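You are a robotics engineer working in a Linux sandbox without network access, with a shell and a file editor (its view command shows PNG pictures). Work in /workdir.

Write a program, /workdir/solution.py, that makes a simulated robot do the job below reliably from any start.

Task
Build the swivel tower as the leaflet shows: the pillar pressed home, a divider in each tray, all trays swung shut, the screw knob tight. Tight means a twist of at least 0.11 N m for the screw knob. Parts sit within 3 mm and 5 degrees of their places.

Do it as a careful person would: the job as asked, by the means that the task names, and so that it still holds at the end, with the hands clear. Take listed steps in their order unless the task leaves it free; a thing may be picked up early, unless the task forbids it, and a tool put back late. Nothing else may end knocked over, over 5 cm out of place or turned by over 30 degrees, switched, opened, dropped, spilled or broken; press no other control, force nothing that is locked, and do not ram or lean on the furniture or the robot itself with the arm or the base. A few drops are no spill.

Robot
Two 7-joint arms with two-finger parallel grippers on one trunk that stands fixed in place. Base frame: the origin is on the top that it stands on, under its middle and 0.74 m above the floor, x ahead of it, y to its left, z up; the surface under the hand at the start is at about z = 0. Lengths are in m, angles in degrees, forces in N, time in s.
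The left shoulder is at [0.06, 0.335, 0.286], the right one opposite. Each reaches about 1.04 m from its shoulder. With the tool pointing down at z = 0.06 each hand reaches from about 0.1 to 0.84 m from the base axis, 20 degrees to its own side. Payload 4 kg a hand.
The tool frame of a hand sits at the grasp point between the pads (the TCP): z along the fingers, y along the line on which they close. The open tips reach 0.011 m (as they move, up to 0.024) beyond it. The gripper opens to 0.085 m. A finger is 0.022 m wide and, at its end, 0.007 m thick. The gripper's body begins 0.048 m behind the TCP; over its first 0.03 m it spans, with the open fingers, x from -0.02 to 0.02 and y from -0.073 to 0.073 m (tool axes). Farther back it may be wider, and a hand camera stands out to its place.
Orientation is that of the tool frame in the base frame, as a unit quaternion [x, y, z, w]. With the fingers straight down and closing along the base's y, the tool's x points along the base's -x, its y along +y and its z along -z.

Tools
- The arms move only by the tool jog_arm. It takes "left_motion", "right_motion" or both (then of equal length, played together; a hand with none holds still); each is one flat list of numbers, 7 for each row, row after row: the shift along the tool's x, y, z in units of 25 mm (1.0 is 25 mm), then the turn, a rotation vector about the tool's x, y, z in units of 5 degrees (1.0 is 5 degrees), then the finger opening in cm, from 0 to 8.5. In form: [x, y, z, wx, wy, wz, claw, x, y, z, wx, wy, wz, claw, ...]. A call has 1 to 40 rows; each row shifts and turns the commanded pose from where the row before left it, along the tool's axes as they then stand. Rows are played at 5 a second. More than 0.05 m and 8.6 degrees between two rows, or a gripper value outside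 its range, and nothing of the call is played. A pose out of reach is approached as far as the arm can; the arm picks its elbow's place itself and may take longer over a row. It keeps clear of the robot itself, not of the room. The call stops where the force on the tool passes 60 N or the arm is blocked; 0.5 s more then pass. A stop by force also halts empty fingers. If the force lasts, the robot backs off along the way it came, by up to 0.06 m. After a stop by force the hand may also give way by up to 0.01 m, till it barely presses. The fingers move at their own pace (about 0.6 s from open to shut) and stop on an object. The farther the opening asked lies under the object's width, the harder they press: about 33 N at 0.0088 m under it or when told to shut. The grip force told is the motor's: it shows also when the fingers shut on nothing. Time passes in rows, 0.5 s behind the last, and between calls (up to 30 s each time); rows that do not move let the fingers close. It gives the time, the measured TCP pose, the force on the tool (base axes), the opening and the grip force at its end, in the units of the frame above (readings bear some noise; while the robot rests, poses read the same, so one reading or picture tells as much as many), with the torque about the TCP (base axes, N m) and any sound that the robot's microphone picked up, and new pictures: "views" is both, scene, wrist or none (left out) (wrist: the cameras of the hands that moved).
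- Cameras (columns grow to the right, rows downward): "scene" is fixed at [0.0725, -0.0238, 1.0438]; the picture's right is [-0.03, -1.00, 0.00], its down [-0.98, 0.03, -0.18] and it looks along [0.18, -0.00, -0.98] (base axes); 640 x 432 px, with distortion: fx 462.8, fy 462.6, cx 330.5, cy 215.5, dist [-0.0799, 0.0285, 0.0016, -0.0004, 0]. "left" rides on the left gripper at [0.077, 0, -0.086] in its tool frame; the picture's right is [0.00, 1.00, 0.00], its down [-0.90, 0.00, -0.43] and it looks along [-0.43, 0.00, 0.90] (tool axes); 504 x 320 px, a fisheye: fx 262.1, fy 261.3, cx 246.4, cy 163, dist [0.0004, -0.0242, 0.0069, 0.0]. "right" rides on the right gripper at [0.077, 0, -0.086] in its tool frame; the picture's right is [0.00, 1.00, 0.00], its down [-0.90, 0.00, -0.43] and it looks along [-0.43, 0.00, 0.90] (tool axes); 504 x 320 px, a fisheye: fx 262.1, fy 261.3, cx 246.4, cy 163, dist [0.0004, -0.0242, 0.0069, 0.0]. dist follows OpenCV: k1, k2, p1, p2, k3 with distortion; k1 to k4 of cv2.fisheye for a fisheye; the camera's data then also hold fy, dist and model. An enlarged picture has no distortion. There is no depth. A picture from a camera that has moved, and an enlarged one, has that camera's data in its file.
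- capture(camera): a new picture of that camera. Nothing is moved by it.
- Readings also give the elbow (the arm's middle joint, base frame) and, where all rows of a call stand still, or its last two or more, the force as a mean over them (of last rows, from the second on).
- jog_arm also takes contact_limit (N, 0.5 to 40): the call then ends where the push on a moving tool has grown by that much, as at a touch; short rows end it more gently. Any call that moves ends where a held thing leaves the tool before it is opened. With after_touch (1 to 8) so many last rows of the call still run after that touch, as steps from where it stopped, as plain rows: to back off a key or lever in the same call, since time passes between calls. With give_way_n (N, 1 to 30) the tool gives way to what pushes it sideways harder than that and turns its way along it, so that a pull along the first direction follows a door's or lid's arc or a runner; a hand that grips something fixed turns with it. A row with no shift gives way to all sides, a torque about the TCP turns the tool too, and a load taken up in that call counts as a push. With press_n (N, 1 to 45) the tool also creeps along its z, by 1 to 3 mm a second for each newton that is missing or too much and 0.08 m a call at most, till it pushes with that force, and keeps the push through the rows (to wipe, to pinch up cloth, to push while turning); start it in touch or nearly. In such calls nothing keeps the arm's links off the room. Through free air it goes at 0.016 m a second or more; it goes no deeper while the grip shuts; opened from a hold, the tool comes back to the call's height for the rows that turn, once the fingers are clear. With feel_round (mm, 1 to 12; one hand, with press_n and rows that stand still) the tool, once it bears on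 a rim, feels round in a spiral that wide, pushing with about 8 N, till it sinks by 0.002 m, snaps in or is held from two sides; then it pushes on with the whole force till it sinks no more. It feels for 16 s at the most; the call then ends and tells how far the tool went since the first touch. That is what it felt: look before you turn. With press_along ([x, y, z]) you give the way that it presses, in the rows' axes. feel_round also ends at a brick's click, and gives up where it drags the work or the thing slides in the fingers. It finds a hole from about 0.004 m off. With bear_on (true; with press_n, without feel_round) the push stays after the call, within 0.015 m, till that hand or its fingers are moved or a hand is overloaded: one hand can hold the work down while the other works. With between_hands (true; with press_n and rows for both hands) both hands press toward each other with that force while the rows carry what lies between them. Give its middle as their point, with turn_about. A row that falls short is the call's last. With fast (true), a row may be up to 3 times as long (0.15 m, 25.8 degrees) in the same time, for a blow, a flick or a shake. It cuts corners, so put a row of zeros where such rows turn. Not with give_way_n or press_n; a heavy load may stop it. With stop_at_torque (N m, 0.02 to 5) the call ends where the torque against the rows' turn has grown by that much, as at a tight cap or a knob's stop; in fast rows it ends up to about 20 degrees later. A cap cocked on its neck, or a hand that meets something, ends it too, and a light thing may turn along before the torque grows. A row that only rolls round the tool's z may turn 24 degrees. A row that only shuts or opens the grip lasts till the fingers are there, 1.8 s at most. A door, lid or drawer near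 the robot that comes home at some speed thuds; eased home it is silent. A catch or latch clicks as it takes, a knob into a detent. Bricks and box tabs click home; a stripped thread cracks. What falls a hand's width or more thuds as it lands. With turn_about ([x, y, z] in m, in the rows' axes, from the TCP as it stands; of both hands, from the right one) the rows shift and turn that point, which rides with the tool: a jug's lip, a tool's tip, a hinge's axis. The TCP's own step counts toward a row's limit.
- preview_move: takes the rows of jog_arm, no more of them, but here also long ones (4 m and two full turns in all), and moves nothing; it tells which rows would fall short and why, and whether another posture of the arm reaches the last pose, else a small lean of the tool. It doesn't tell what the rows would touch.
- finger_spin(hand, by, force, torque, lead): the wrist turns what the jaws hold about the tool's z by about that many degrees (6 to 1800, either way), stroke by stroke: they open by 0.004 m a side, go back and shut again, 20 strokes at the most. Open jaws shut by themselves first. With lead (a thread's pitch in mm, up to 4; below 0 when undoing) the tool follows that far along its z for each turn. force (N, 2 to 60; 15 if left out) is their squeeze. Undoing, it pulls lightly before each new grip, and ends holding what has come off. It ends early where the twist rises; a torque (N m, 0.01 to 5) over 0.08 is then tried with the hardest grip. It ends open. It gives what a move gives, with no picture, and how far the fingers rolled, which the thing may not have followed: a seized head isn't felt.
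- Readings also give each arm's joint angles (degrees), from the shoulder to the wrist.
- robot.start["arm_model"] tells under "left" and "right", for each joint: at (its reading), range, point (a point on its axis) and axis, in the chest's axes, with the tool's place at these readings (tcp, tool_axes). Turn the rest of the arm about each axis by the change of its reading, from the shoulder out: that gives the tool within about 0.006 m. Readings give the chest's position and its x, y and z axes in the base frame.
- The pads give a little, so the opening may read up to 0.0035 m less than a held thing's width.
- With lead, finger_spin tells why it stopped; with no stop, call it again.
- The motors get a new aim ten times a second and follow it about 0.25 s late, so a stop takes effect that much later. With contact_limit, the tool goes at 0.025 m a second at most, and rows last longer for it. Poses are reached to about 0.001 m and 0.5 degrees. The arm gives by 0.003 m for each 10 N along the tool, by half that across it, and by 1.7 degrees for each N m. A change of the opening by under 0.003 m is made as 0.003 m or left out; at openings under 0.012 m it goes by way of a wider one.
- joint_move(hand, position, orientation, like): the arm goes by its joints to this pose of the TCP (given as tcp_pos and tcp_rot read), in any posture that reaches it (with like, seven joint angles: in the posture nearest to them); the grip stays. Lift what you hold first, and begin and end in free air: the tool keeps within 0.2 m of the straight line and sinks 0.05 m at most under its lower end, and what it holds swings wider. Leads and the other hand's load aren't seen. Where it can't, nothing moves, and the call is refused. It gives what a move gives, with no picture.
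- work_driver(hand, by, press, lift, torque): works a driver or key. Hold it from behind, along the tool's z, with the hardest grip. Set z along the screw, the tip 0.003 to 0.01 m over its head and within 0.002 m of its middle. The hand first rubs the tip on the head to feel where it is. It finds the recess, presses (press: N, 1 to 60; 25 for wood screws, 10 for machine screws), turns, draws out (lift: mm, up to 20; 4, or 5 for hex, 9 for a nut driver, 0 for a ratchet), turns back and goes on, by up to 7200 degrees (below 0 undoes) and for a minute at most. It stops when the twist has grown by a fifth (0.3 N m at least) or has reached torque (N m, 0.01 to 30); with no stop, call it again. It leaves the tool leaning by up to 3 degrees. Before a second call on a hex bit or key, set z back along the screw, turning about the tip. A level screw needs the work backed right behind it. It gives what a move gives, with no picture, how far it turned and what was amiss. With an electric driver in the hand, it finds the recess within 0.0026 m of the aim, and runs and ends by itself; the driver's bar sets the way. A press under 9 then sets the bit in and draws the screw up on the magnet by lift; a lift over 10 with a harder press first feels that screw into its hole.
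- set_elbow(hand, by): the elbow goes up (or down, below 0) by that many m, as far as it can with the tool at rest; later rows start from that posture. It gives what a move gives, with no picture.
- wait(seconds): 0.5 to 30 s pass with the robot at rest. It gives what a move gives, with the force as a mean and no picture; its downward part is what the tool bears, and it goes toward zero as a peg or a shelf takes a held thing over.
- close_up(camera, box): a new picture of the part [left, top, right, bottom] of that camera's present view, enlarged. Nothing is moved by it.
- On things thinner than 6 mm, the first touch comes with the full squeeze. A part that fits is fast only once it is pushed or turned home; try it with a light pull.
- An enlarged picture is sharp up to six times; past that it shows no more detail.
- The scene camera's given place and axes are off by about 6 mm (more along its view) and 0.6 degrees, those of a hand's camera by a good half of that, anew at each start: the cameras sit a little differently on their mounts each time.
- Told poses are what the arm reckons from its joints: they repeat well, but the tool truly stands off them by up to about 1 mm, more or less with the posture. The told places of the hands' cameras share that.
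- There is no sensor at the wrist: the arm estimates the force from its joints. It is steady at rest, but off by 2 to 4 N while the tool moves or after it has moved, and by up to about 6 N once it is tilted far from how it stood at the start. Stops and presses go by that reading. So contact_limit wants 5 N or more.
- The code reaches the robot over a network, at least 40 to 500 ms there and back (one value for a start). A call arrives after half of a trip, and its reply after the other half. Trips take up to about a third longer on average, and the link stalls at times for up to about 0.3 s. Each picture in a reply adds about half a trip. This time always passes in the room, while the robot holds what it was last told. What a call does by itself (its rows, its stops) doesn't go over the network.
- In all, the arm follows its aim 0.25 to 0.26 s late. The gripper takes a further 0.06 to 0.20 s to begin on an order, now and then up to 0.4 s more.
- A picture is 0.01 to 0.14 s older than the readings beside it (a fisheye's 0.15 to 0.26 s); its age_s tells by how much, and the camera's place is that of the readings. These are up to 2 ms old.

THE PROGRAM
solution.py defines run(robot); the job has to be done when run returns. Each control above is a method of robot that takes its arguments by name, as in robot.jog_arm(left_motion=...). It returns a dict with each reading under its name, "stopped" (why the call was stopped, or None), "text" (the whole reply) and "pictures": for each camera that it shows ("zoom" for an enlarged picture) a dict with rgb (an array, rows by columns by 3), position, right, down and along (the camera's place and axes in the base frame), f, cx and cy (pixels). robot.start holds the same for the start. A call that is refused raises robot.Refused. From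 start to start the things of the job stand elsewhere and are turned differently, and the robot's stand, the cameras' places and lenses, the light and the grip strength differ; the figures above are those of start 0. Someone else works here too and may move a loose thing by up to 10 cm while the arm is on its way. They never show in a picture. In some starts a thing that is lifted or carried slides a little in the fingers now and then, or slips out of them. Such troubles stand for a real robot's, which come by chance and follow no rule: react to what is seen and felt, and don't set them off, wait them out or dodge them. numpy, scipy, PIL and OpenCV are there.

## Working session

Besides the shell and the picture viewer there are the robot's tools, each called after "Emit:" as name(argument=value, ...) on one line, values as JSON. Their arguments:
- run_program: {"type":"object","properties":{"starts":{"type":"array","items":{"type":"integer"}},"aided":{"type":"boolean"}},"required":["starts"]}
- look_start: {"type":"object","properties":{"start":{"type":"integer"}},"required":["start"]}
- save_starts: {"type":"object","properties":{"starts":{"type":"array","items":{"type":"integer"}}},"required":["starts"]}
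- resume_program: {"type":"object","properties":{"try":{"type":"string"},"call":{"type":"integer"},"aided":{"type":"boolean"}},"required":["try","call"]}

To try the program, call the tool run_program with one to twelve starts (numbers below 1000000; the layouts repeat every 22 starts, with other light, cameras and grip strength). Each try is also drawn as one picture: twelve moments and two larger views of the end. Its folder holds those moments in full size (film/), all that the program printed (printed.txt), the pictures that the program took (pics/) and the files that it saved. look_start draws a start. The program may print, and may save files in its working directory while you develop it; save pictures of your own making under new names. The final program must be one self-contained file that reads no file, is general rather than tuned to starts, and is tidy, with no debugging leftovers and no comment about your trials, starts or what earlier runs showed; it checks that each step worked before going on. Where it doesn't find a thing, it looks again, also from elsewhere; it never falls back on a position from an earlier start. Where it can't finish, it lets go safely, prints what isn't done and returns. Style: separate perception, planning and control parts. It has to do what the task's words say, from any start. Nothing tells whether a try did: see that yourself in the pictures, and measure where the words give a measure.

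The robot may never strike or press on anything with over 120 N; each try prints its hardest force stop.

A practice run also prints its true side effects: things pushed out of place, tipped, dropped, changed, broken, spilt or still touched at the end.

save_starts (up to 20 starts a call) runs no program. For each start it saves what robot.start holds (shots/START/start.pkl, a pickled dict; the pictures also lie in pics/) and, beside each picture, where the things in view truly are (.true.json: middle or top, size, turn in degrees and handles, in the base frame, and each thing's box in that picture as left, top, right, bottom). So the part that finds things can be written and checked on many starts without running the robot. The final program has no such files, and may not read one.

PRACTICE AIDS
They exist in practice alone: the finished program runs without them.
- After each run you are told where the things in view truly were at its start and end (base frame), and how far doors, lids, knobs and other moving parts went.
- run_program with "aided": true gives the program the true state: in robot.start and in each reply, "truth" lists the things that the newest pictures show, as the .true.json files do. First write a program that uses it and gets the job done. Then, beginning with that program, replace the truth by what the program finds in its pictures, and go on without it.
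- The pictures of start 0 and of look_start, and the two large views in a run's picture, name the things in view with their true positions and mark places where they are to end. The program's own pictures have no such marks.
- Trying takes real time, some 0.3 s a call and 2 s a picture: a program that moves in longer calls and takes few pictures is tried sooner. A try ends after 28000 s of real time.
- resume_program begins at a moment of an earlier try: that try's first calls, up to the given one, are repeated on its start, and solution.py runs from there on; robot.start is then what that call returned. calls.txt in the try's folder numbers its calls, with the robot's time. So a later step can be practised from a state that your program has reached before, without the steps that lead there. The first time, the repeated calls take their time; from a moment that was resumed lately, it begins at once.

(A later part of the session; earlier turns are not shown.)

```bash
cd /workdir; cat src/50_control*
```

```text
# ======================================================================================
# Control
# ======================================================================================

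class Arm:
    """One arm with its gripper and its camera."""
    WIDE, TOUCH, HARDEST_TWIST = 85 * MM, 7, 0.4

    def __init__(self, robot, side):
        self.robot, self.side = robot, side
        start = robot.start
        chest = shift(*start["chest position"])
        chest[:3, :3] = np.array(start["chest axes"]).T
        self.chain, self.heard = Chain(start["arm_model"][side], chest), ""
        self.read(start)
        self.aim, self.claw = self.pose, self.WIDE
        self.lens, self.mount = start["pictures"][side], Mount(3.5 * MM, 0.35)
        self.eye = inv(self.pose) @ told_pose(self.lens)

    def read(self, reply):
        side = self.side
        self.pose = shift(*reply[f"{side}_tcp_pos"])
        self.pose[:3, :3] = Rotation.from_quat(reply[f"{side}_tcp_rot"]).as_matrix()
        self.joints, self.gap = np.radians(reply[f"{side}_joint angles"]), reply[f"{side}_finger_gap"]
        self.elbow = np.array(reply[f"{side}_elbow"])
        self.heard += str(reply.get("heard", ""))
        return reply

    def balls(self):
        return self.chain.balls([self.pose], self.elbow[None])

    def rows(self, poses):
        """The flat list of rows that leads from the present aim through some poses."""
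        steps = np.array([step_between(a, b) for a, b in zip([self.aim, *poses], poses)])
        return np.c_[steps[:, :3] / 0.025, np.degrees(steps[:, 3:]) / 5,
                     np.full(len(poses), self.claw * 100)].ravel().tolist()

    def note(self, reply, aim):
        """Takes in the reply to rows that led to `aim`; tells why they fell short, if they did."""
        self.read(reply)
        short = reply["stopped"] or ("out of reach" if "out of reach" in reply["text"] else None)
        self.aim = self.pose if short else aim
        return short

    def play(self, poses, **options):
        """Plays rows through some poses; gives the last reply and why they fell short, if so."""
        for first in range(0, len(poses), 40):
            part = poses[first:first + 40]
            reply = self.robot.jog_arm(**{f"{self.side}_motion": self.rows(part)}, **options)
            short = self.note(reply, part[-1])
            if short:
                break
        return reply, short

    def trim(self):
        """In free air the tool rests within a step of its aim, which keeps the aim known."""
        off = np.clip(self.aim[:3, 3] - self.pose[:3, 3], -0.65 * MM, 0.65 * MM)
        twist = np.clip(rotation_vector(self.aim @ inv(self.pose)), -0.005, 0.005)
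        self.aim = turn(twist) @ self.pose
        self.aim[:3, 3] = self.pose[:3, 3] + off

    def follow(self, poses):
        """Goes through free air and comes to rest."""
        short = self.play([*poses, poses[-1]])[1]
        if short:
            raise Trouble(f"the {self.side} arm fell short: {short}")
        self.trim()

    def take(self, route):
        for way, joints in route.legs:
            if joints is None:
                self.follow(way)
                continue
            reply = self.robot.joint_move(
                hand=self.side, position=way[:3, 3].tolist(), like=np.degrees(joints).tolist(),
                orientation=Rotation.from_matrix(way[:3, :3]).as_quat().tolist())
            short = self.note(reply, way)
            if short:
                raise Trouble(f"the {self.side} arm fell short: {short}")
            self.trim()
            self.move(way)

    def move(self, pose, step=0.048):
        self.follow(glide(self.aim, pose, step))

    def rise(self, height, step=0.02):
        self.move(shift(z=height) @ self.aim, step)

    def feel(self, poses):
        """Goes through poses as far as the way is free; tells whether it touched something."""
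        short = self.play(poses, contact_limit=self.TOUCH)[1]
        if short and "force" not in short:
            raise Trouble(f"the {self.side} arm fell short: {short}")
        return bool(short)

    def reach(self, pose, step=5 * MM):
        return self.feel(glide(self.aim, pose, step, 2))

    def press(self, force, seconds, **options):
        """Pushes straight down with a force."""
        along = (-self.pose[2, :3]).tolist()
        self.play([self.aim] * round(5 * seconds), press_n=force, press_along=along, **options)
        self.aim = self.pose

    def set_jaws(self, opening):
        self.claw = opening
        self.play([self.aim])

    def holds(self, kind):
        return self.claw == 0 and abs(self.gap - kind.width) < max(0.15 * kind.width, 2.2 * MM)

    def twist(self, axis, angle, force):
        """Presses down and turns clockwise round an upright axis; tells if the torque stopped it."""
        angles = np.linspace(0, angle, int(np.ceil(angle / 8)) + 1)
        poses = [axis @ turn_z(-angle) @ inv(axis) @ self.aim for angle in (0, 0, 0, *angles)]
        short = self.play(poses, press_n=force, stop_at_torque=self.HARDEST_TWIST)[1]
        self.aim = self.pose
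        if short and "torque" not in short:
            raise Trouble(f"the {self.side} arm fell short: {short}")
        return bool(short)

    def roll_to(self, roll):
        """Rolls the tool on the spot, the way that the last joint allows."""
        angle = roll - self.chain.roll(self.aim)
        shares = np.linspace(0, 1, int(abs(angle) / 20) + 2)[1:]
        self.follow([self.aim @ turn_z(share * angle) for share in shares])

    def cover(self, pose):
        return [solid.moved(pose) for solid in hand_solids(self.gap) + finger_solids(self.gap)]

    def camera(self, pose):
        """The hand's camera as it would stand with the tool at a pose."""
        return Camera(self.lens, pose @ self.eye, self.mount, self.cover(pose))

    def view(self, picture):
        return View(picture, self.mount, self.cover(self.pose))

    def glance(self):
        return self.view(self.robot.capture(camera=self.side)["pictures"][self.side])

    def close_up(self, points, margin=12):
        """An enlarged view of some points."""
        camera = self.camera(self.pose)
        pixels = np.clip(camera.project(points)[0], 0, camera.size)
        middle = (pixels.min(0) + pixels.max(0)) / 2
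        half = np.maximum(np.ptp(pixels, axis=0) / 2 + margin, 42)
        corners = np.clip([middle - half, middle + half], 0, camera.size).astype(int)
        reply = self.robot.close_up(camera=self.side, box=corners.ravel().tolist())
        return self.view(reply["pictures"]["zoom"])


def follow_together(robot, paths):
    """Plays a path for each of both arms at the same time and brings them to rest."""
    count = max(len(poses) for poses in paths.values()) + 1
    paths = {arm: poses + poses[-1:] * (count - len(poses)) for arm, poses in paths.items()}
    for first in range(0, count, 40):
        parts = {arm: poses[first:first + 40] for arm, poses in paths.items()}
        reply = robot.jog_arm(**{f"{arm.side}_motion": arm.rows(part) for arm, part in parts.items()})
        if any([arm.note(reply, part[-1]) for arm, part in parts.items()]):
            return
    for arm in paths:
        arm.trim()
```

```bash
cd /workdir; cat src/60_job*
```

```text
# ======================================================================================
# The job
# ======================================================================================

@dataclass
class Hold:
    """A part in a hand: the tool's pose in the part's frame, and where the part came from."""
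    arm: Arm
    grip: np.ndarray
    origin: np.ndarray
    shape: Shape


class Job:
    """Works through the leaflet, looking before and checking after each step."""
    ATTEMPTS = 6
    CARRY = STUD_TOP + 25 * MM    # above this height a part is clear of the tower
    THREAD_ANGLE = 360 * (THREAD_START - THREAD_END) / THREAD_PITCH
    DITHER = ((0, 0), (0, 0), (1, 0), (-1, 0), (0, 1), (0, -1))    # mm, for renewed attempts

    def __init__(self, robot):
        self.robot, self.steps = robot, leaflet()
        self.arms = {side: Arm(robot, side) for side in ("left", "right")}
        self.planner = Planner({side: arm.chain for side, arm in self.arms.items()})
        self.scene, self.hold, self.working = Scene(), None, None
        self.last_seen, self.mistaken, self.screwed = {}, [], 0.0

    def run(self):
        step = self.steps[0]
        try:
            self.survey()
            for step in self.steps:
                self.perform(step)
            self.tighten()
            print("The tower is built.")
        except (Trouble, self.robot.Refused) as trouble:
            missing = [later.name for later in self.steps[self.steps.index(step):]]
            print(f"Stopped, as {trouble}. Not done: {', '.join(missing)}.")
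        self.withdraw(step)

    def perform(self, step):
        for attempt in range(self.ATTEMPTS):
            try:
                if self.hold is None:
                    self.fetch(step)
                self.fit(step, self.align(step) @ shift(*np.array(self.DITHER[attempt]) * MM))
                self.inspect(step)
                return
            except (Trouble, self.robot.Refused) as trouble:
                print(f"{step.name}: {trouble}")
                self.back_off(step)
        raise Trouble(f"the {step.name} would not go into its place")

    # Finding things -------------------------------------------------------------------

    def survey(self):
        """Looks over the bench with both hands, and learns how their cameras sit."""
        arms = list(self.arms.values())
        views = [arm.view(arm.lens) for arm in arms]
        paths, way = {}, {arm: np.copysign(1, arm.chain.roll(arm.pose)) for arm in arms}
        for arm in arms:
            out = np.array([0.31, arm.pose[1, 3]]) - arm.chain.shoulder[:2]
            out[0] = max(out[0], np.sqrt(max(0.3 ** 2 - out[1] ** 2, 0)))
            spot = arm.chain.upright([*arm.chain.shoulder[:2] + out, 0.37], 120 * way[arm])
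            paths[arm] = glide(arm.aim, spot)
        for _ in range(3):
            follow_together(self.robot, paths)
            views += [arm.glance() for arm in arms]
            paths = {arm: [arm.aim @ turn_z(-way[arm] * angle) for angle in range(20, 121, 20)]
                     for arm in arms}
        for arm in arms:
            pictures = [view.picture for view in views if view.mount is arm.mount]
            calibrate_on_pads(pictures, arm.eye, arm.mount, arm.gap)
        sides = [view.pose[1, 3] for view in views]
        region, mounts = [(-0.06, min(sides) - 0.25), (0.72, max(sides) + 0.35)], [a.mount for a in arms]
        refine(Finder(views, region).rims(), views, (6, 6, 0, 0, 0, 0), mounts=mounts,
               doubts=(3, 2, 1.2, 0.7, 0.4))
        finder, scene = Finder(views, region), self.scene
        middle = shift(0.35, np.mean(sides))
        found = {name: finder.find(name) or self.look_for(name, middle)
                 for name in ("foot", "pillar", "rack")}
        scene.foot, stand = found["foot"].pose, found["pillar"].pose
        scene.fixed["stand"] = Body(STAND, stand)
        scene.loose["pillar"] = Body(PILLAR, stand @ shift(z=STAND_TOP))
        scene.set_rack(found["rack"], [s.name for s in self.steps if s.kind is DIVIDER_KIND])
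        self.planner.bench = bench_solids(scene.bench())
        for step in self.steps:
            self.last_seen[step.name] = middle
            body = step.kind.stands and finder.find(step.name)
            if body:
                scene.loose[step.name] = body

    def recognise(self, name, views, near, reach):
        """A thing that some views show within `reach` of a place, or None."""
        solids = self.scene.solids(name) if name != "foot" else self.scene.on_table()
        region = [near[:2, 3] - reach - 0.07, near[:2, 3] + reach + 0.07]
        finder = Finder(views, region, solids + self.load() + self.mistaken)
        if name == "foot" and self.scene.foot is not None:
            return finder.foot(self.scene.tower().shape)
        return finder.find(name)

    def look_for(self, name, near):
        """Looks for a thing from one place after another, starting where it was last seen."""
        spots = [shift(x, y, 0.34) for x in (0.22, 0.33, 0.44) for y in np.arange(-0.7, 0.8, 0.1)]
        visited = []
        for spot in sorted(spots, key=lambda spot: apart(spot, near)):
            if len(visited) < 6 and all(apart(spot, other) > 0.17 for other in visited):
                views = self.look_round(spot[:3, 3])
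                visited += [spot] * bool(views)
                body = views and self.recognise(name, views, spot, 0.22)
                if body:
                    return body
        raise Trouble(f"the {name} is nowhere to be seen")

    def look_round(self, point):
        """Pictures from a point with the hand rolled three ways, if an arm gets there."""
        arms = [self.hold.arm] if self.hold else self.arms.values()
        arm = min(arms, key=lambda arm: arm.chain.strain(arm.chain.upright(point, 0)))
        way, views = np.copysign(1, arm.chain.roll(arm.pose)), []
        for roll in (110, 0, -110):
            route = self.route(arm, arm.chain.upright(point, way * roll))
            if route:
                self.take(arm, route)
                views.append(arm.glance())
        return views

    def look_again(self, arm, step):
        """Finds a part anew from just above it; tells whether it is about where it was."""
        name, before = step.name, self.scene.loose.pop(step.name)
        self.last_seen[name] = before.pose
        body, solids = Body(before.shape, before.pose), self.surroundings(step)
        view = arm.close_up(before.skin(), 25)
        if step.kind is DIVIDER_KIND:
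            there = fit_divider(body, view, solids, (4, 9, 0, 0, 0, 1.6))
        elif step.kind.turns == ANY_TURN:
            there = fit_on_table(body, [view], solids, 7, 0) > 0.5
        else:
            there = fit_turnable(body, [view], solids) > 0.6
        if not there:
            body = step.kind.stands and self.recognise(name, [arm.glance()], before.pose, 0.11)
            if not body:
                self.mistaken.append(cylinder(25, (0, 30)).moved(before.pose))
                return False
        self.scene.loose[name] = body
        return there and abs(yaw_of(inv(before.pose) @ body.pose)) < 8

    # Getting about --------------------------------------------------------------------

    def load(self):
        """The solids of the part that is held."""
        if self.hold is None:
            return []
        pose = self.hold.arm.pose @ inv(self.hold.grip)
        return Body(self.hold.shape, pose).solids()

    def route(self, arm, pose, dip=0.0):
        load = place(inv(self.hold.grip), self.hold.shape.skin()) if self.hold else ()
        return self.planner.route(arm.side, arm.joints, arm.aim, pose, self.scene.solids(), load, dip)

    def take(self, arm, route):
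        self.make_room(arm, route.balls, 0.02)
        self.working = arm
        arm.take(route)

    def travel(self, arm, *poses, dip=0.0):
        """Goes to the first of some poses to which there is a free way."""
        route = next(filter(None, (self.route(arm, pose, dip) for pose in poses)), None)
        if route is None:
            raise Trouble(f"the {arm.side} arm has no free way")
        self.take(arm, route)

    def make_room(self, arm, balls, margin):
        """Moves the other arm away if it is near the room that this one needs."""
        other = next(other for other in self.arms.values() if other is not arm)
        if ball_gap(balls, other.balls()) < margin:
            route = self.planner.parking(other.side, other.joints, other.aim, self.scene.solids(),
                                         balls, arm.balls())
            if route:
                other.take(route)
            elif ball_gap(balls, other.balls()) < 0:
                raise Trouble(f"the {other.side} arm cannot get out of the way")

    def watch(self, arm, pose, body):
        """Goes to the pose near a given one from which the camera sees the most of a body."""
        load = [solid.moved(inv(arm.pose)) for solid in self.load()]
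        site = Site(pose, self.scene.solids(), 0)

        def loss(spot):
            camera = arm.camera(spot)
            eye = place(inv(body.pose), camera.pose[:3, 3])
            points = place(body.pose, body.shape.samples(eye)[:, :3])
            seen = camera.visible(points, body.solids() + [solid.moved(spot) for solid in load])
            return (apart(spot, pose) - seen.mean()
                    + 0.05 * min(self.planner.effort(arm.side, site, spot, arm.gap), 20))

        back, aside = (unit(pose[:3, k] * [-1, -1, 0]) for k in (0, 1))
        spots = sorted((shift(*x * back + y * aside) @ pose
                        for x in (0, 0.035, 0.07) for y in (0, 0.04, -0.04)), key=loss)
        self.travel(arm, *spots[:3], pose)

    # Fetching a part ------------------------------------------------------------------

    def surroundings(self, step):
        """The solids round a part, less the tray that a divider is to go into."""
        tray = self.scene.open_tray() if step.kind is DIVIDER_KIND else None
        return self.scene.solids(step.name, tray)

    def seat_site(self, step):
        return Site(self.scene.seat(step), self.surroundings(step), step.lift)

    def plan(self, step):
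        """The next transfer for a part, and whether that takes it to its seat."""
        kind, scene, planner = step.kind, self.scene, self.planner
        arms = {side: (arm.joints, arm.aim) for side, arm in self.arms.items()}
        pose = scene.loose[step.name].pose
        source = Site(pose, self.surroundings(step), planner.HOVER)
        grips = [way for way in kind.grips if not kind.spins or tilt_of(way[0]) > 179]
        direct = planner.transfer(kind, source, self.seat_site(step), arms, grips)
        if kind.stands and (direct is None or direct.cost > 4):
            cost, first = planner.relay(kind, source, self.seat_site(step), arms, grips, scene.bench())
            if first and (direct is None or cost + 1 < direct.cost):
                return first, False
        if direct is None:
            raise Trouble("no arm can bring it to its place")
        return direct, True

    def fetch(self, step):
        """Takes a part in a grip that suits its seat, if need be by way of a spot on the table."""
        for _ in range(5):
            if step.name not in self.scene.loose:
                self.scene.loose[step.name] = self.look_for(step.name, self.last_seen[step.name])
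            transfer, direct = self.plan(step)
            arm = self.arms[transfer.side]
            self.make_room(arm, transfer.balls, 0.09)
            arm.claw = step.kind.opening
            low = self.scene.loose[step.name].pose @ transfer.grip
            self.travel(arm, shift(z=self.planner.HOVER) @ low, dip=self.planner.HOVER)
            if self.look_again(arm, step):
                self.grasp(arm, step, transfer.grip)
                if direct:
                    return
                self.set_down(step, transfer.target)
        raise Trouble("it keeps getting away")

    def grasp(self, arm, step, grip):
        pose = self.scene.loose[step.name].pose
        arm.move(shift(z=0.022) @ pose @ grip)
        if arm.reach(pose @ grip):
            raise Trouble("the fingers met something on the way down")
        arm.set_jaws(0)
        if not arm.holds(step.kind):
            raise Trouble(f"the fingers closed to {arm.gap / MM:.1f} mm")
        del self.scene.loose[step.name]
        self.hold = Hold(arm, grip, pose, step.kind.shape)
        on_tower = apart(pose, self.scene.foot) < 0.06
        arm.reach(shift(z=max(0.016, on_tower * (step.entry - pose[2, 3]))) @ arm.aim)
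        arm.rise(0.03)
        self.check_hold(step)

    def check_hold(self, step):
        if not self.hold.arm.holds(step.kind):
            raise Trouble("it is not held as it should be")

    def set_down(self, step, pose):
        """Puts the held part down at a pose outside the tower."""
        arm, low = self.hold.arm, pose @ self.hold.grip
        self.travel(arm, shift(z=0.03) @ low, dip=0.03)
        self.check_hold(step)
        arm.reach(shift(z=0.5 * MM) @ low, 4 * MM)
        self.release(step)
        self.scene.loose[step.name] = Body(step.kind.shape, pose)

    def release(self, step):
        arm, self.hold = self.hold.arm, None
        arm.set_jaws(step.kind.width + 9 * MM)
        arm.rise(0.03, 0.01)

    # Fitting a part -------------------------------------------------------------------

    def over_seat(self, step):
        """The tool's pose with the held part on its seat, turned as is easiest."""
        arm, site = self.hold.arm, self.seat_site(step)
        poses = [site.pose @ turn_z(angle) @ self.hold.grip for angle in step.kind.turns]
        roll, weight = (-75, 1 / 60) if step.kind.spins else (arm.chain.roll(arm.aim), 1 / 600)
        efforts = [self.planner.effort(arm.side, site, pose, step.kind.opening)
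                   + weight * abs(arm.chain.roll(pose) - roll) for pose in poses]
        if min(efforts) == np.inf:
            self.put_away(step)
            raise Trouble("its place is out of reach with this grip")
        return poses[int(np.argmin(efforts))]

    def sight_tower(self, step):
        """Brings the held part above the tower and finds the tower there; gives the view."""
        arm, scene = self.hold.arm, self.scene
        for _ in range(3):
            high = shift(z=self.CARRY - step.seat[2, 3]) @ self.over_seat(step)
            self.watch(arm, high, scene.tower())
            self.check_hold(step)
            view, noted = arm.glance(), scene.foot
            view.cover += self.load()
            scene.track(view)
            if scene.refit([view], [], (0, 0, 0.05)) > 0.42:
                return view
            scene.foot = noted
            moved = self.recognise("foot", [view], noted, 0.11) or self.look_for("foot", noted)
            scene.foot = levelled(moved.pose)
        raise Trouble("the tower is not plainly seen")

    def measure_hold(self, step, *points):
        """Looks closely at the held part; gives its pose, or None, and the view."""
        hold = self.hold
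        pivot = hold.grip @ shift(z=finger_reach(step.kind.width) - 5 * MM)
        body = Body(hold.shape, hold.arm.pose @ inv(hold.grip), pivot)
        view = hold.arm.close_up(np.vstack([body.skin(), *points]))
        return body.pose if fit_in_hand(body, view) else None, view

    def has_tipped(self, step):
        """Whether the held part has been tipped in the fingers by what it met."""
        pose = self.measure_hold(step)[0]
        return pose is None or tilt_of(self.hold.grip @ inv(self.hold.arm.pose) @ pose) > 3

    def align(self, step):
        """Measures the held part against the tower; gives the tool's pose that seats it."""
        hold, arm, scene = self.hold, self.hold.arm, self.scene
        overview = self.sight_tower(step)
        seat = self.over_seat(step)
        spin = inv(scene.seat(step)) @ seat @ inv(hold.grip)
        self.travel(arm, shift(z=step.lift + 3 * MM) @ seat, dip=step.lift + 3 * MM)
        pose, view = self.measure_hold(step, place(scene.seat(step), (0, 0, step.lift - 0.015)))
        if pose is None:
            raise Trouble("it is not plainly seen in the hand")
        hold.grip = inv(pose) @ arm.pose
        view.cover += self.load()
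        scene.refit([overview, view], [], (*step.seat[:2, 3], step.entry))
        return scene.seat(step) @ spin @ hold.grip

    def fit(self, step, seat):
        """Brings the held part to its seat; `seat` is the tool's pose there."""
        {PILLAR_KIND: self.press_pillar, TRAY_KIND: self.thread_tray, LID_KIND: self.lower_lid,
         DIVIDER_KIND: self.slot_divider, KNOB_KIND: self.start_knob}[step.kind](step, seat)

    @staticmethod
    def poise(arm, pose):
        """Holds the tool as exactly as can be at a pose in free air."""
        arm.move(pose)
        if norm(arm.aim[:3, 3] - pose[:3, 3]) > 0.3 * MM:
            arm.move(pose)

    def short_of(self, seat):
        """How far the tool stands above a pose."""
        return self.hold.arm.pose[2, 3] - seat[2, 3]

    def press_pillar(self, step, seat):
        arm = self.hold.arm
        self.poise(arm, shift(z=step.lift - 3 * MM) @ seat)
        arm.heard = ""
        arm.reach(shift(z=-MM) @ seat, 3 * MM)
        if self.short_of(seat) > 6 * MM:
            arm.press(20, 1, feel_round=4)
        for force in (26, 36):
            if "snap" not in arm.heard and self.short_of(seat) < 6 * MM:
                arm.press(force, 2.4)
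        if "snap" not in arm.heard and self.short_of(seat) > 0:
            raise Trouble("it did not snap home")
        self.release(step)

    def thread_tray(self, step, seat):
        """Lowers a tray down the rod, a little open, and swings it shut."""
        arm, frame = self.hold.arm, seat @ inv(self.hold.grip)

        def at(angle, height):
            return frame @ swung(angle, height) @ self.hold.grip

        self.poise(arm, at(5, step.lift - 3 * MM))
        caught = arm.reach(at(5, ROD_SHOULDER - 13 * MM - step.seat[2, 3]), 3 * MM)
        if caught or self.has_tipped(step):
            raise Trouble("its sleeve caught on the rod")
        if arm.reach(at(5, MM)) and self.short_of(seat) > 3 * MM:
            raise Trouble("it stuck on the rod")
        arm.feel([at(angle, MM) for angle in (4, 3, 2, 1, 0)])
        self.release(step)

    def slot_divider(self, step, seat):
        """Puts a divider in with one end first, and swings its tray shut by it."""
        arm, site = self.hold.arm, self.seat_site(step)
        held = inv(site.pose) @ seat

        def at(x, z, tilt=0):
            return site.pose @ shift(x * MM, 0, z * MM) @ turn_y(tilt) @ held

        end = min((-1, 1), key=lambda end: 0.4 * end
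                  + self.planner.crowding(at(0, 21, 4 * end), arm.gap, site.things))
        self.poise(arm, at(-1.8 * end, 27, 4 * end))
        way = [(-1.8, 24, 4), (-1.8, 21, 4), (-1.8, 21, 4), (0.9, 21, 4), (0.9, 21, 4),
               (0.9, 19.5, 2), (0.6, 17, 0), *((0, z, 0) for z in (14, 11, 8, 5, 2.5, 0.5))]
        touched = arm.feel([at(x * end, z, tilt * end) for x, z, tilt in way])
        if (touched and self.short_of(seat) > 3 * MM) or self.has_tipped(step):
            raise Trouble("it met something above its place")
        shut = self.scene.foot @ swung(-0.4) @ step.seat @ shift(-0.7 * MM, 0, 0.5 * MM) @ held
        arm.reach(shut, MM)
        self.release(step)

    def lower_lid(self, step, seat):
        arm = self.hold.arm
        self.poise(arm, shift(z=step.lift - 3 * MM) @ seat)
        touched = arm.reach(shift(z=-0.5 * MM) @ seat, 2.5 * MM)
        if (touched and self.short_of(seat) > 3 * MM) or self.has_tipped(step):
            raise Trouble("it met something above its place")
        self.release(step)

    def start_knob(self, step, seat):
        """Sets the knob on its thread and gives it a first turn."""
        arm = self.hold.arm
        self.poise(arm, shift(z=step.lift - 3 * MM) @ seat)
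        arm.reach(shift(z=-2 * MM) @ seat, 2 * MM)
        if self.short_of(seat) > 1.6 * MM:
            arm.press(8, 1, feel_round=3)
        if self.short_of(seat) > 1.6 * MM:
            raise Trouble("it did not go onto its thread")
        angle = self.roll_range(arm)[1] - arm.chain.roll(arm.pose)
        self.screwed += angle
        try:
            arm.twist(levelled(arm.pose @ inv(self.hold.grip)), angle, 6)
        finally:
            self.release(step)

    def inspect(self, step):
        """Checks by a picture that a part sits in its place, and notes it as built."""
        arm, scene = self.working, self.scene
        body = Body(step.kind.shape, scene.seat(step))
        self.last_seen[step.name] = body.pose
        high = raised(shift(z=0.02) @ arm.aim, self.CARRY + 0.02)
        self.watch(arm, high, body)
        view = arm.close_up(np.vstack([body.skin(), scene.tower().skin()]))
        scene.track(view, body.solids(), (0, -8) if step.kind.spins else (0,))
        scene.refit([view], body.solids(), step.seat[:3, 3])
        body.pose = scene.seat(step)
        if step.kind is DIVIDER_KIND:
            there = fit_divider(body, view, self.surroundings(step), (1, 3, 4, 0, 0, 4.8))
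        else:
            there = fit_in_tower(body, [view], scene.tower().solids()) > 0.45
        if not there:
            raise Trouble("it is not seen in its place")
        pose = inv(scene.foot) @ body.pose
        off = inv(step.seat) @ pose
        if norm(off[:3, 3]) > step.kind.leeway or tilt_of(off) > 3.5 or abs(yaw_of(off)) > 8:
            scene.loose[step.name] = body
            raise Trouble("it does not sit right")
        angle = yaw_of(off) if step.kind is TRAY_KIND else 0
        scene.built[step.name] = Body(body.shape, swung(angle) @ step.seat)

    # Tightening the knob --------------------------------------------------------------

    def roll_range(self, arm):
        """How far the tool can roll each way over the knob; makes room for that."""
        *ends, balls = self.planner.roll_range(arm.side, arm.joints, arm.aim, KNOB_KIND.opening,
                                               self.scene.solids("knob", "knob"))
        self.make_room(arm, balls, 0.02)
        return ends

    def over_knob(self, arm, roll, height=0.0):
        """The tool's pose round the knob, as far as that has been screwed down."""
        level = max(THREAD_START - THREAD_PITCH * self.screwed / 360, THREAD_END)
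        grip = KNOB_KIND.grips[0][0]
        return arm.chain.upright(place(self.scene.foot @ ROD @ grip, (0, 0, -level - height)), roll)

    def tighten(self):
        """Screws the knob down until it has stood firm in two grips running."""
        arm, firm = self.working, 0
        arm.claw = KNOB_KIND.opening
        self.travel(arm, *(self.over_knob(arm, roll, 0.03) for roll in (0, -60, 60)), dip=0.03)
        arm.move(self.over_knob(arm, arm.chain.roll(arm.aim), 6 * MM))
        first, last = self.roll_range(arm)
        while firm < 2:
            if self.screwed > 1.6 * self.THREAD_ANGLE or last - first < 40:
                raise Trouble("it does not get tight")
            arm.roll_to(first)
            self.poise(arm, self.over_knob(arm, first))
            arm.set_jaws(0)
            if not arm.holds(KNOB_KIND):
                raise Trouble(f"the fingers closed to {arm.gap / MM:.1f} mm")
            firm = firm + 1 if self.stroke(arm, last) else 0
            arm.set_jaws(KNOB_KIND.width + 12 * MM)
            arm.rise(9 * MM)

    def stroke(self, arm, last):
        """Turns the knob up to a roll, by small steps near the thread's end; tells if it is firm.

        The hand presses down, which keeps the tower still against twice the twist that is asked
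        for.  At a firm knob the fingers slip and sink, or else the tower gives way and turns.
        """
        scene = self.scene
        while (room := last - arm.chain.roll(arm.pose)) > 15:
            angle = min(room, max(self.THREAD_ANGLE - 90 - self.screwed, 24))
            start, noted = arm.pose, scene.foot
            stopped = arm.twist(levelled(start), angle, 12)
            self.screwed += arm.chain.roll(arm.pose) - arm.chain.roll(start)
            scene.track(arm.glance(), turns=range(0, -33, -8))
            sunk = start[2, 3] - arm.pose[2, 3]
            print(f"stroke {angle:.0f} {self.screwed:.0f} sunk {sunk/MM:.1f} tower {yaw_of(inv(noted) @ scene.foot):.1f} {stopped}")
            if stopped or sunk > (2 + angle / 120) * MM or yaw_of(inv(noted) @ scene.foot) < -5:
                return True
        return False

    # When something goes wrong --------------------------------------------------------

    def back_off(self, step):
        """Lifts the working hand clear, with the part if it still has it."""
        arm = self.working
        if arm is None:
            return
        arm.play([arm.aim] * 2)
        if self.hold and arm.gap > 0.4 * step.kind.width:
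            height = self.CARRY - (arm.pose @ inv(self.hold.grip))[2, 3]
        else:
            if self.hold:
                self.last_seen[step.name], self.hold = arm.pose, None
            arm.set_jaws(max(arm.gap, step.kind.opening))
            height = min(0.05, self.CARRY + 0.05 - arm.pose[2, 3])
        if height > 0:
            arm.reach(shift(z=min(height, 0.03)) @ arm.aim)
            arm.rise(max(height - 0.03, 0))

    def put_away(self, step):
        """Puts the held part back where it came from."""
        self.set_down(step, self.hold.origin)

    def withdraw(self, step):
        """Lets go of what is held and takes the hands clear."""
        try:
            if self.hold:
                self.put_away(step)
            for arm in self.arms.values():
                if arm.aim[2, 3] < 0.26:
                    arm.move(raised(arm.aim, 0.26))
        except (Trouble, self.robot.Refused) as trouble:
            print(f"While withdrawing: {trouble}")


def run(robot):
    Job(robot).run()
```

```bash
cd /workdir; cat dev/rec.py dev/ed.py dev/t27.py dev/cases.py build.sh dev/r6.py; ls runs; du -sh runs; df -h . | tail -1
```

```text
# ---------------------------------------------------------------- dev recorder
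import pickle as _pk, os as _os, sys as _sys, time as _time, traceback as _tb
class _Rec:
    def __init__(s, robot, past=None):
        s._r, s.Refused, s._past, s._f, s._n = robot, robot.Refused, list(past or []), open("log.pkl", "wb"), 0
        s.start = s._past.pop(0)[2] if s._past else robot.start
        s._save("start", {}, s.start)
    def _save(s, name, kw, reply):
        if isinstance(reply, dict) and reply.get("pictures"):
            reply = dict(reply, pictures={k: dict(p, rgb=cv2.imencode(".png", p["rgb"], [cv2.IMWRITE_PNG_COMPRESSION, 1])[1]) for k, p in reply["pictures"].items()})
        _pk.dump((name, kw, reply), s._f); s._f.flush()
    def __getattr__(s, name):
        def call(**kw):
            if s._past:
                was, _, reply = s._past.pop(0)
                assert was == name, (was, name, s._n)
            else:
                try: reply = getattr(s._r, name)(**kw)
                except s.Refused as e: reply = str(e)
            s._n += 1; s._save(name, kw, reply)
            if isinstance(reply, dict) and "clock" in reply:
                s._t0 = s.__dict__.get("_t0", reply["clock"])
                if reply["clock"] - s._t0 > LIMIT: raise RuntimeError("dev time limit")
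            if isinstance(reply, str): raise s.Refused(reply)
            return reply
        return call
def _load(path):
    out = []
    with open(path, "rb") as f:
        while True:
            try: name, kw, r = _pk.load(f)
            except EOFError: return out
            if isinstance(r, dict):
                for p in (r.get("pictures") or {}).values(): p["rgb"] = cv2.imdecode(p["rgb"], cv2.IMREAD_COLOR)
            out.append((name, kw, r))
SNAP, LIMIT = None, 900
def _job(robot):
    if not SNAP: return Job(_Rec(robot))
    S = _pk.load(open(SNAP, "rb")); job = Job(_Rec(robot, [("start", {}, S["start"])])); sc = job.scene
    unpack = lambda d: {k: Body(globals()[s], p) for k, (s, p) in d.items()}
    sc.foot, sc.fixed, sc.loose, sc.built = S["foot"], unpack(S["fixed"]), unpack(S["loose"]), unpack(S["built"])
    for s, a in job.arms.items():
        a.read(S["last"]); a.mount.error, a.mount.weight, a.aim, a.claw = S["arms"][s]
    job.last_seen, job.screwed, job.working = S["last_seen"], S["screwed"], job.arms.get(S["working"])
    if S["hold"]: job.hold = Hold(job.arms[S["hold"][0]], *S["hold"][1:3], globals()[S["hold"][3]])
    job.planner.bench = bench_solids(sc.bench()); job.survey = lambda: None
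    perform = job.perform; job.perform = lambda step: None if step.name in sc.built else perform(step)
    return job
def run(robot):
    _job(robot).run()
def sub(f,a,b,c=1):
    f='/workdir/src/'+[x for x in __import__('os').listdir('/workdir/src') if x.startswith(f)][0]
    s=open(f).read(); assert s.count(a)>=1,(f,a); open(f,'w').write(s.replace(a,b,c))
def between(f,a,b,new):
    """replaces from the start of a up to (not including) b"""
    f='/workdir/src/'+[x for x in __import__('os').listdir('/workdir/src') if x.startswith(f)][0]
    s=open(f).read(); i=s.index(a); j=s.index(b,i+len(a)) if b else len(s); open(f,'w').write(s[:i]+new+s[j:])
from cases import *
Z=np.zeros((1,6))
C=[(run,c,view_of(c)) for run in ('010_start0','010_start2','010_start5','010_start12') for c in cases(run) if c['shape']=='DIVIDER']
SP={'look_again':(4,9,0,0,0,1.6),'measure_hold':(6,2.4,4,0,10,0),'inspect':(2,3,4,0,0,4.8)}
def truth(c):
    T=nearest_truth(c,'divider',c['before']); flip=abs(wrap(yaw_of(T)-yaw_of(c['before'])))>90
    P=c['before']@turn_z(180*flip); P[:3,3]=T[:3,3]; return P
for caller,offs in (('measure_hold',((0,0,0,0,0,0),(2.5,0,-3,0,0,0),(-2,1,-2,0,0,0),(0,0,0,0,5,0),(0,0,0,0,-5,0))),('look_again',((0,0,0,0,0,0),(2,4,0,0,0,0),(0,13,0,0,0,0))),('inspect',((0,0,0,0,0,0),(0,0,-3,0,0,0),(0,12,0,0,0,0)))):
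    for off in offs:
        E=[]; t0=time.time()
        for run,c,v in C:
            if c['caller']!=caller: continue
            P=truth(c); s=np.sign((inv(P)@v.pose)[0,3]); b=Body(DIVIDER,P.copy(),c['pivot']); b.step(in_metres(off)); sk=b.skin()
            fit_divider(b,v,c['solids'],SP[caller]); e=six(P,b.pose)
            E.append((e[0]*s,e[1],e[2],e[4],e[5],norm(b.skin()-sk,axis=1).max()/MM,flute_contrast(b,v,c['solids'],Z)[0]))
        E=np.array(E); print(caller[:4],off,'mean',E[:,:5].mean(0).round(1),'sd',E[:,:5].std(0).round(1),'max',abs(E[:,:5]).max(0).round(1),'moved',np.percentile(E[:,5],[0,10,90,100]).round(1),'score',np.percentile(E[:,6],[0,50,100]).round(2),f'{(time.time()-t0)/len(E):.1f}s')
ims=[]
for c in cases('016_start0')+cases('015_start0'):
    if c['shape']=='KNOB' and c['caller']=='measure_hold':
        b=Body(KNOB,c['before'].copy(),c['pivot']); v=view_of(c); print(fit_in_hand(b,v),round(agreement(b,[v],[],0.08),2),((b.pose-nearest_truth(c,'knob',b.pose))[:3,3]/MM).round(1))
"""cases(run): fits of a recorded run, with views rebuilt for the present code."""
from util import *; from replay import *
import core
def tool(r,h):
    P=shift(*r[h+'_tcp_pos']); P[:3,:3]=Rotation.from_quat(r[h+'_tcp_rot']).as_matrix(); return P
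def conv(s): return Solid(s.pose,s.half,s.round)
def cases(run,upto=None):
    f=f'/tmp/cases_{run}.pkl'
    try: return pickle.load(open(f,'rb'))
    except FileNotFoundError: pass
    m,job,robot,ev=replay(run,upto,quiet=True); out=[]; M={}
    for h,a in job.arms.items(): M[h]=Mount(1,1); M[h].error=a.mount.error; M[h].weight=a.mount.weight
    names={getattr(m,k):k for k in ('TRAY','DIVIDER','PILLAR','LID','KNOB','FOOT')}
    for e in ev:
        v=e['views'][0]; h=[k for k,a in job.arms.items() if a.mount is v.mount][0]
        r=next(x[2] for x in robot.log[e['n']::-1] if isinstance(x[2],dict) and h+'_tcp_pos' in x[2])
        out.append(dict(n=e['n'],caller=e['caller'],shape=names.get(e['body'].shape,'tower'),picture=v.picture,mount=M[h],side=h,tool=tool(r,h),gap=r[h+'_finger_gap'],before=e['before'],after=e['body'].pose,pivot=e['body'].pivot,solids=[conv(s) for s in e['solids']],truth=e['truth'],res=e['res']))
    pickle.dump(out,open(f,'wb')); return out
def view_of(c): return View(c['picture'],c['mount'],[s.moved(c['tool']) for s in hand_solids(c['gap'])+finger_solids(c['gap'])])
def six(a,b): return step_between(a,b)/in_metres([1]*6)
def nearest_truth(c,key,pose):
    T=[true_pose(t) for t in c['truth'] if key in t['name']]
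    return min(T,key=lambda p:norm(p[:3,3]-pose[:3,3])) if T else None
if __name__=='__main__':
    for r in sys.argv[1:]: cases(r)
#!/bin/bash
# build.sh [dev-file ...]: concatenates src/*.py (+ dev extras) into solution.py
cd /workdir; cat src/*.py "$@" > solution.py; cat src/*.py > dev/core.py
"""r6.py run...: slips of a run, and slides (truth) of held parts in the tool frame."""
from util import *; from replay import *
from cases import tool
for run in sys.argv[1:]:
    log=load(f'/workdir/runs/{run}/log.pkl'); held=None; lifts=0; print(run)
    for n,(name,kw,r) in enumerate(log):
        if name not in('jog_arm','joint_move') or isinstance(r,str): continue
        h='left' if 'left_motion' in kw or kw.get('hand')=='left' else 'right'; claw=kw[h+'_motion'][-1] if name=='jog_arm' else (0 if held else 1); P=tool(r,h); p=P[:3,3]
        if held and h!=held['h']: continue
        if claw==0 and held is None and r.get('truth'):
            t=min(r['truth'],key=lambda t:norm(np.array(t['centre'])-p+[0,0,0.02])); held=dict(name=t['name'],t=r['clock'],p=p,h=h,rel=place(inv(P),t['centre']),tilt=t['tilt'],n=n); lifts+=1
        if 'left the tool' in (r['stopped'] or ''):
            c=[t for t in r.get('truth',[]) if held and t['name']==held['name']]
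            t=min(c,key=lambda t:norm(np.array(t['centre'][:2])-p[:2])) if c else None
            print('  SLIP lift',lifts,'call',n,held and held['name'],held and f"{r['clock']-held['t']:.1f}s",(p/MM).round(),'from',held and (held['p']/MM).round(),r.get('heard',''),'->',t and (t['centre'],t['yaw'],t['tilt'])); held=held and dict(held,gone=True)
        elif claw==0 and held and not held.get('gone') and 'contact_limit' not in kw and 'press_n' not in kw:
            c=[t for t in r.get('truth',[]) if t['name']==held['name']]
            if c:
                t=min(c,key=lambda t:norm(np.array(t['centre'])-place(P,held['rel']))); rel=place(inv(P),t['centre'])
                if norm(rel-held['rel'])>1.8*MM and norm(rel-held['rel'])<0.03: print('  slide lift',lifts,'call',n,held['name'],f"{r['clock']-held['t']:.1f}s",((rel-held['rel'])/MM).round(1),'tilt',t['tilt']); held['rel']=rel
        if claw>0: held=None
    print('  lifts',lifts)
002_start0
003_start0
004_start0
005_start0
006_start0
007_start0
008_start1
008_start10
008_start2
008_start3
008_start4
008_start5
008_start6
008_start7
008_start8
008_start9
009_start0
009_start12
009_start2
009_start5
010_start0
010_start12
010_start2
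010_start5
011_start0
012_start0
013_start0
014_start0
015_start0
016_start0
868M	runs
/dev/vda        252G  2.6G   79G   4% /
```

```bash
cd /workdir/dev; python r6.py 010_start0 010_start2 010_start5 010_start12 009_start0 009_start2 009_start5 009_start12; cat ../runs/016_start0/printed.txt; tail -30 ../runs/016_start0/calls.txt | cut -c1-200
```

```text
010_start0
  lifts 17
010_start2
  slide lift 4 call 88 blue round tray 8.2s [-7.3  0.  25.6] tilt 0
  SLIP lift 5 call 103 green round tray 2.9s [277. 290.  84.] from [277. 290.  37.]  -> ([0.252, 0.328, 0.012], 59.0, 0)
  slide lift 8 call 164 yellow round tray 4.5s [-0.5  0.8  1.9] tilt 1
  SLIP lift 14 call 293 white divider 4.3s [147.  26. 213.] from [198.  15. 152.]  -> ([0.196, 0.016, 0.052], -144.0, 0)
  lifts 14
010_start5
  slide lift 14 call 327 tower lid 17.8s [-1.  -0.4 -1.9] tilt 6
  lifts 14
010_start12
  slide lift 4 call 88 green round tray 22.9s [ 1.8  0.3 -0.3] tilt 0
  slide lift 8 call 168 orange round tray 10.6s [-0.3  2.1 -0. ] tilt 0
  slide lift 9 call 193 white divider 20.9s [-0.4  2.2  0.1] tilt 0
  slide lift 14 call 314 tower lid 6.2s [-0.7 -0.2 -2.1] tilt 1
  slide lift 16 call 362 tower lid 11.6s [ 0.  -0.5 -2.4] tilt 5
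  lifts 16
009_start0
  lifts 6
009_start2
  slide lift 2 call 49 white pillar 16.7s [-0.3  2.2  0.2] tilt 0
  slide lift 2 call 53 white pillar 24.0s [ 1.4 -1.2  0.1] tilt 0
  slide lift 2 call 55 white pillar 27.8s [-1.4 -1.2  0.1] tilt 0
  slide lift 2 call 59 white pillar 35.5s [1.7 1.6 0.3] tilt 0
  slide lift 2 call 67 white pillar 50.6s [-1.8 -0.7 -0. ] tilt 0
  slide lift 2 call 71 white pillar 64.8s [ 1.7  0.1 -1.3] tilt 0
  slide lift 2 call 74 white pillar 69.7s [12.2  4.8 -1.6] tilt 20
  slide lift 2 call 76 white pillar 73.0s [-1.  -3.8  1.6] tilt 17
  slide lift 2 call 80 white pillar 84.2s [-0.7 -1.9 -0.2] tilt 17
  slide lift 2 call 88 white pillar 95.8s [ 2.   0.5 -0.4] tilt 17
  slide lift 2 call 90 white pillar 99.8s [-1.1  1.7  0. ] tilt 17
  slide lift 2 call 98 white pillar 114.1s [-0.2 -1.7  1. ] tilt 17
  slide lift 2 call 115 white pillar 151.4s [ 5.7  5.7 -2.1] tilt 25
  slide lift 2 call 117 white pillar 154.4s [-0.1 -3.7  0.6] tilt 24
  slide lift 2 call 119 white pillar 158.3s [ 0.8 -2.  -0.3] tilt 23
  slide lift 2 call 121 white pillar 165.6s [-1.8 -0.1  1.3] tilt 24
  slide lift 2 call 129 white pillar 177.3s [ 1.6 -0.1 -0.9] tilt 24
  slide lift 2 call 131 white pillar 181.2s [-0.6  2.3  0.1] tilt 24
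  slide lift 2 call 135 white pillar 188.0s [ 0.9 -2.3  0.7] tilt 24
  slide lift 2 call 137 white pillar 191.9s [-2.1 -0.1 -0.7] tilt 23
  slide lift 2 call 143 white pillar 202.9s [0.7 1.7 0.7] tilt 23
  slide lift 2 call 147 white pillar 210.0s [ 1.4 -1.2 -0.6] tilt 23
  slide lift 2 call 149 white pillar 213.9s [-2.5 -0.1  0.2] tilt 23
  slide lift 2 call 153 white pillar 227.6s [2.2 0.2 0. ] tilt 23
  slide lift 2 call 156 white pillar 232.5s [ 1.1  2.5 -1. ] tilt 26
  slide lift 2 call 160 white pillar 239.4s [ 1.1 -2.7  0.2] tilt 25
  slide lift 2 call 162 white pillar 246.8s [-1.9 -0.7  0. ] tilt 26
  slide lift 2 call 172 white pillar 262.6s [ 0.6  1.8 -0.4] tilt 26
  slide lift 2 call 190 white pillar 295.8s [-0.4 -1.7  1.1] tilt 25
  slide lift 2 call 197 white pillar 314.3s [ 1.1  1.6 -0.7] tilt 26
  slide lift 2 call 203 white pillar 328.4s [-1.8 -0.8 -0.3] tilt 26
  slide lift 2 call 217 white pillar 351.0s [ 1.9 -0.3  0.1] tilt 26
  slide lift 2 call 221 white pillar 358.4s [-2.3 -0.2 -0.1] tilt 26
  slide lift 2 call 223 white pillar 362.3s [2.4 0.1 0.2] tilt 26
  slide lift 2 call 225 white pillar 366.2s [-1.1  2.2  0.8] tilt 26
  slide lift 2 call 229 white pillar 373.2s [ 0.9 -1.8 -0.6] tilt 26
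  slide lift 2 call 233 white pillar 382.9s [-2.5 -0.4 -0.5] tilt 25
  slide lift 2 call 235 white pillar 391.0s [2.  0.5 0. ] tilt 25
  slide lift 2 call 244 white pillar 410.1s [-1.7 -0.9  0.8] tilt 25
  lifts 2
009_start5
  lifts 3
009_start12
  slide lift 4 call 80 green round tray 17.3s [ 1.9  0.5 -0.2] tilt 0
  lifts 5
knob: it is not plainly seen in the hand
stroke 248 448 sunk 1.9 tower -0.1 False
stroke 248 697 sunk 2.8 tower -0.1 False
stroke 248 945 sunk 2.8 tower -0.1 False
stroke 248 1194 sunk 3.1 tower -0.5 False
stroke 248 1441 sunk 2.4 tower -0.2 False
stroke 247 1688 sunk 2.8 tower -0.4 False
stroke 248 1935 sunk 2.8 tower -0.2 False
stroke 135 2070 sunk 2.4 tower -0.4 False
stroke 24 2094 sunk 0.1 tower -0.1 False
stroke 24 2118 sunk 0.0 tower -0.1 False
stroke 24 2142 sunk 0.3 tower -0.0 False
stroke 24 2166 sunk 0.0 tower 0.1 False
stroke 18 2184 sunk 0.0 tower -0.2 False
stroke 24 2207 sunk 1.7 tower -0.1 False
stroke 24 2231 sunk 0.3 tower 0.1 False
stroke 24 2255 sunk 3.6 tower -1.8 False
stroke 24 2277 sunk 3.8 tower 0.2 True
The tower is built.
354 670.1 s jog_arm
355 670.3 s capture
356 672.9 s jog_arm
357 673.1 s capture
358 675.7 s jog_arm
359 675.9 s capture
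360 678.5 s jog_arm
361 678.7 s capture
362 680.8 s jog_arm
363 681.9 s jog_arm
364 686.5 s jog_arm
365 687.5 s jog_arm
366 688.6 s jog_arm
367 689.9 s jog_arm
368 692.0 s jog_arm
369 692.2 s capture
370 694.8 s jog_arm
371 694.9 s capture
372 697.9 s jog_arm
373 698.1 s capture
374 700.1 s jog_arm
375 701.2 s jog_arm
376 703.1 s jog_arm
377 704.2 s jog_arm
378 705.5 s jog_arm
379 707.9 s jog_arm
380 708.1 s capture
381 709.6 s jog_arm
382 710.7 s jog_arm
383 712.0 s jog_arm
```

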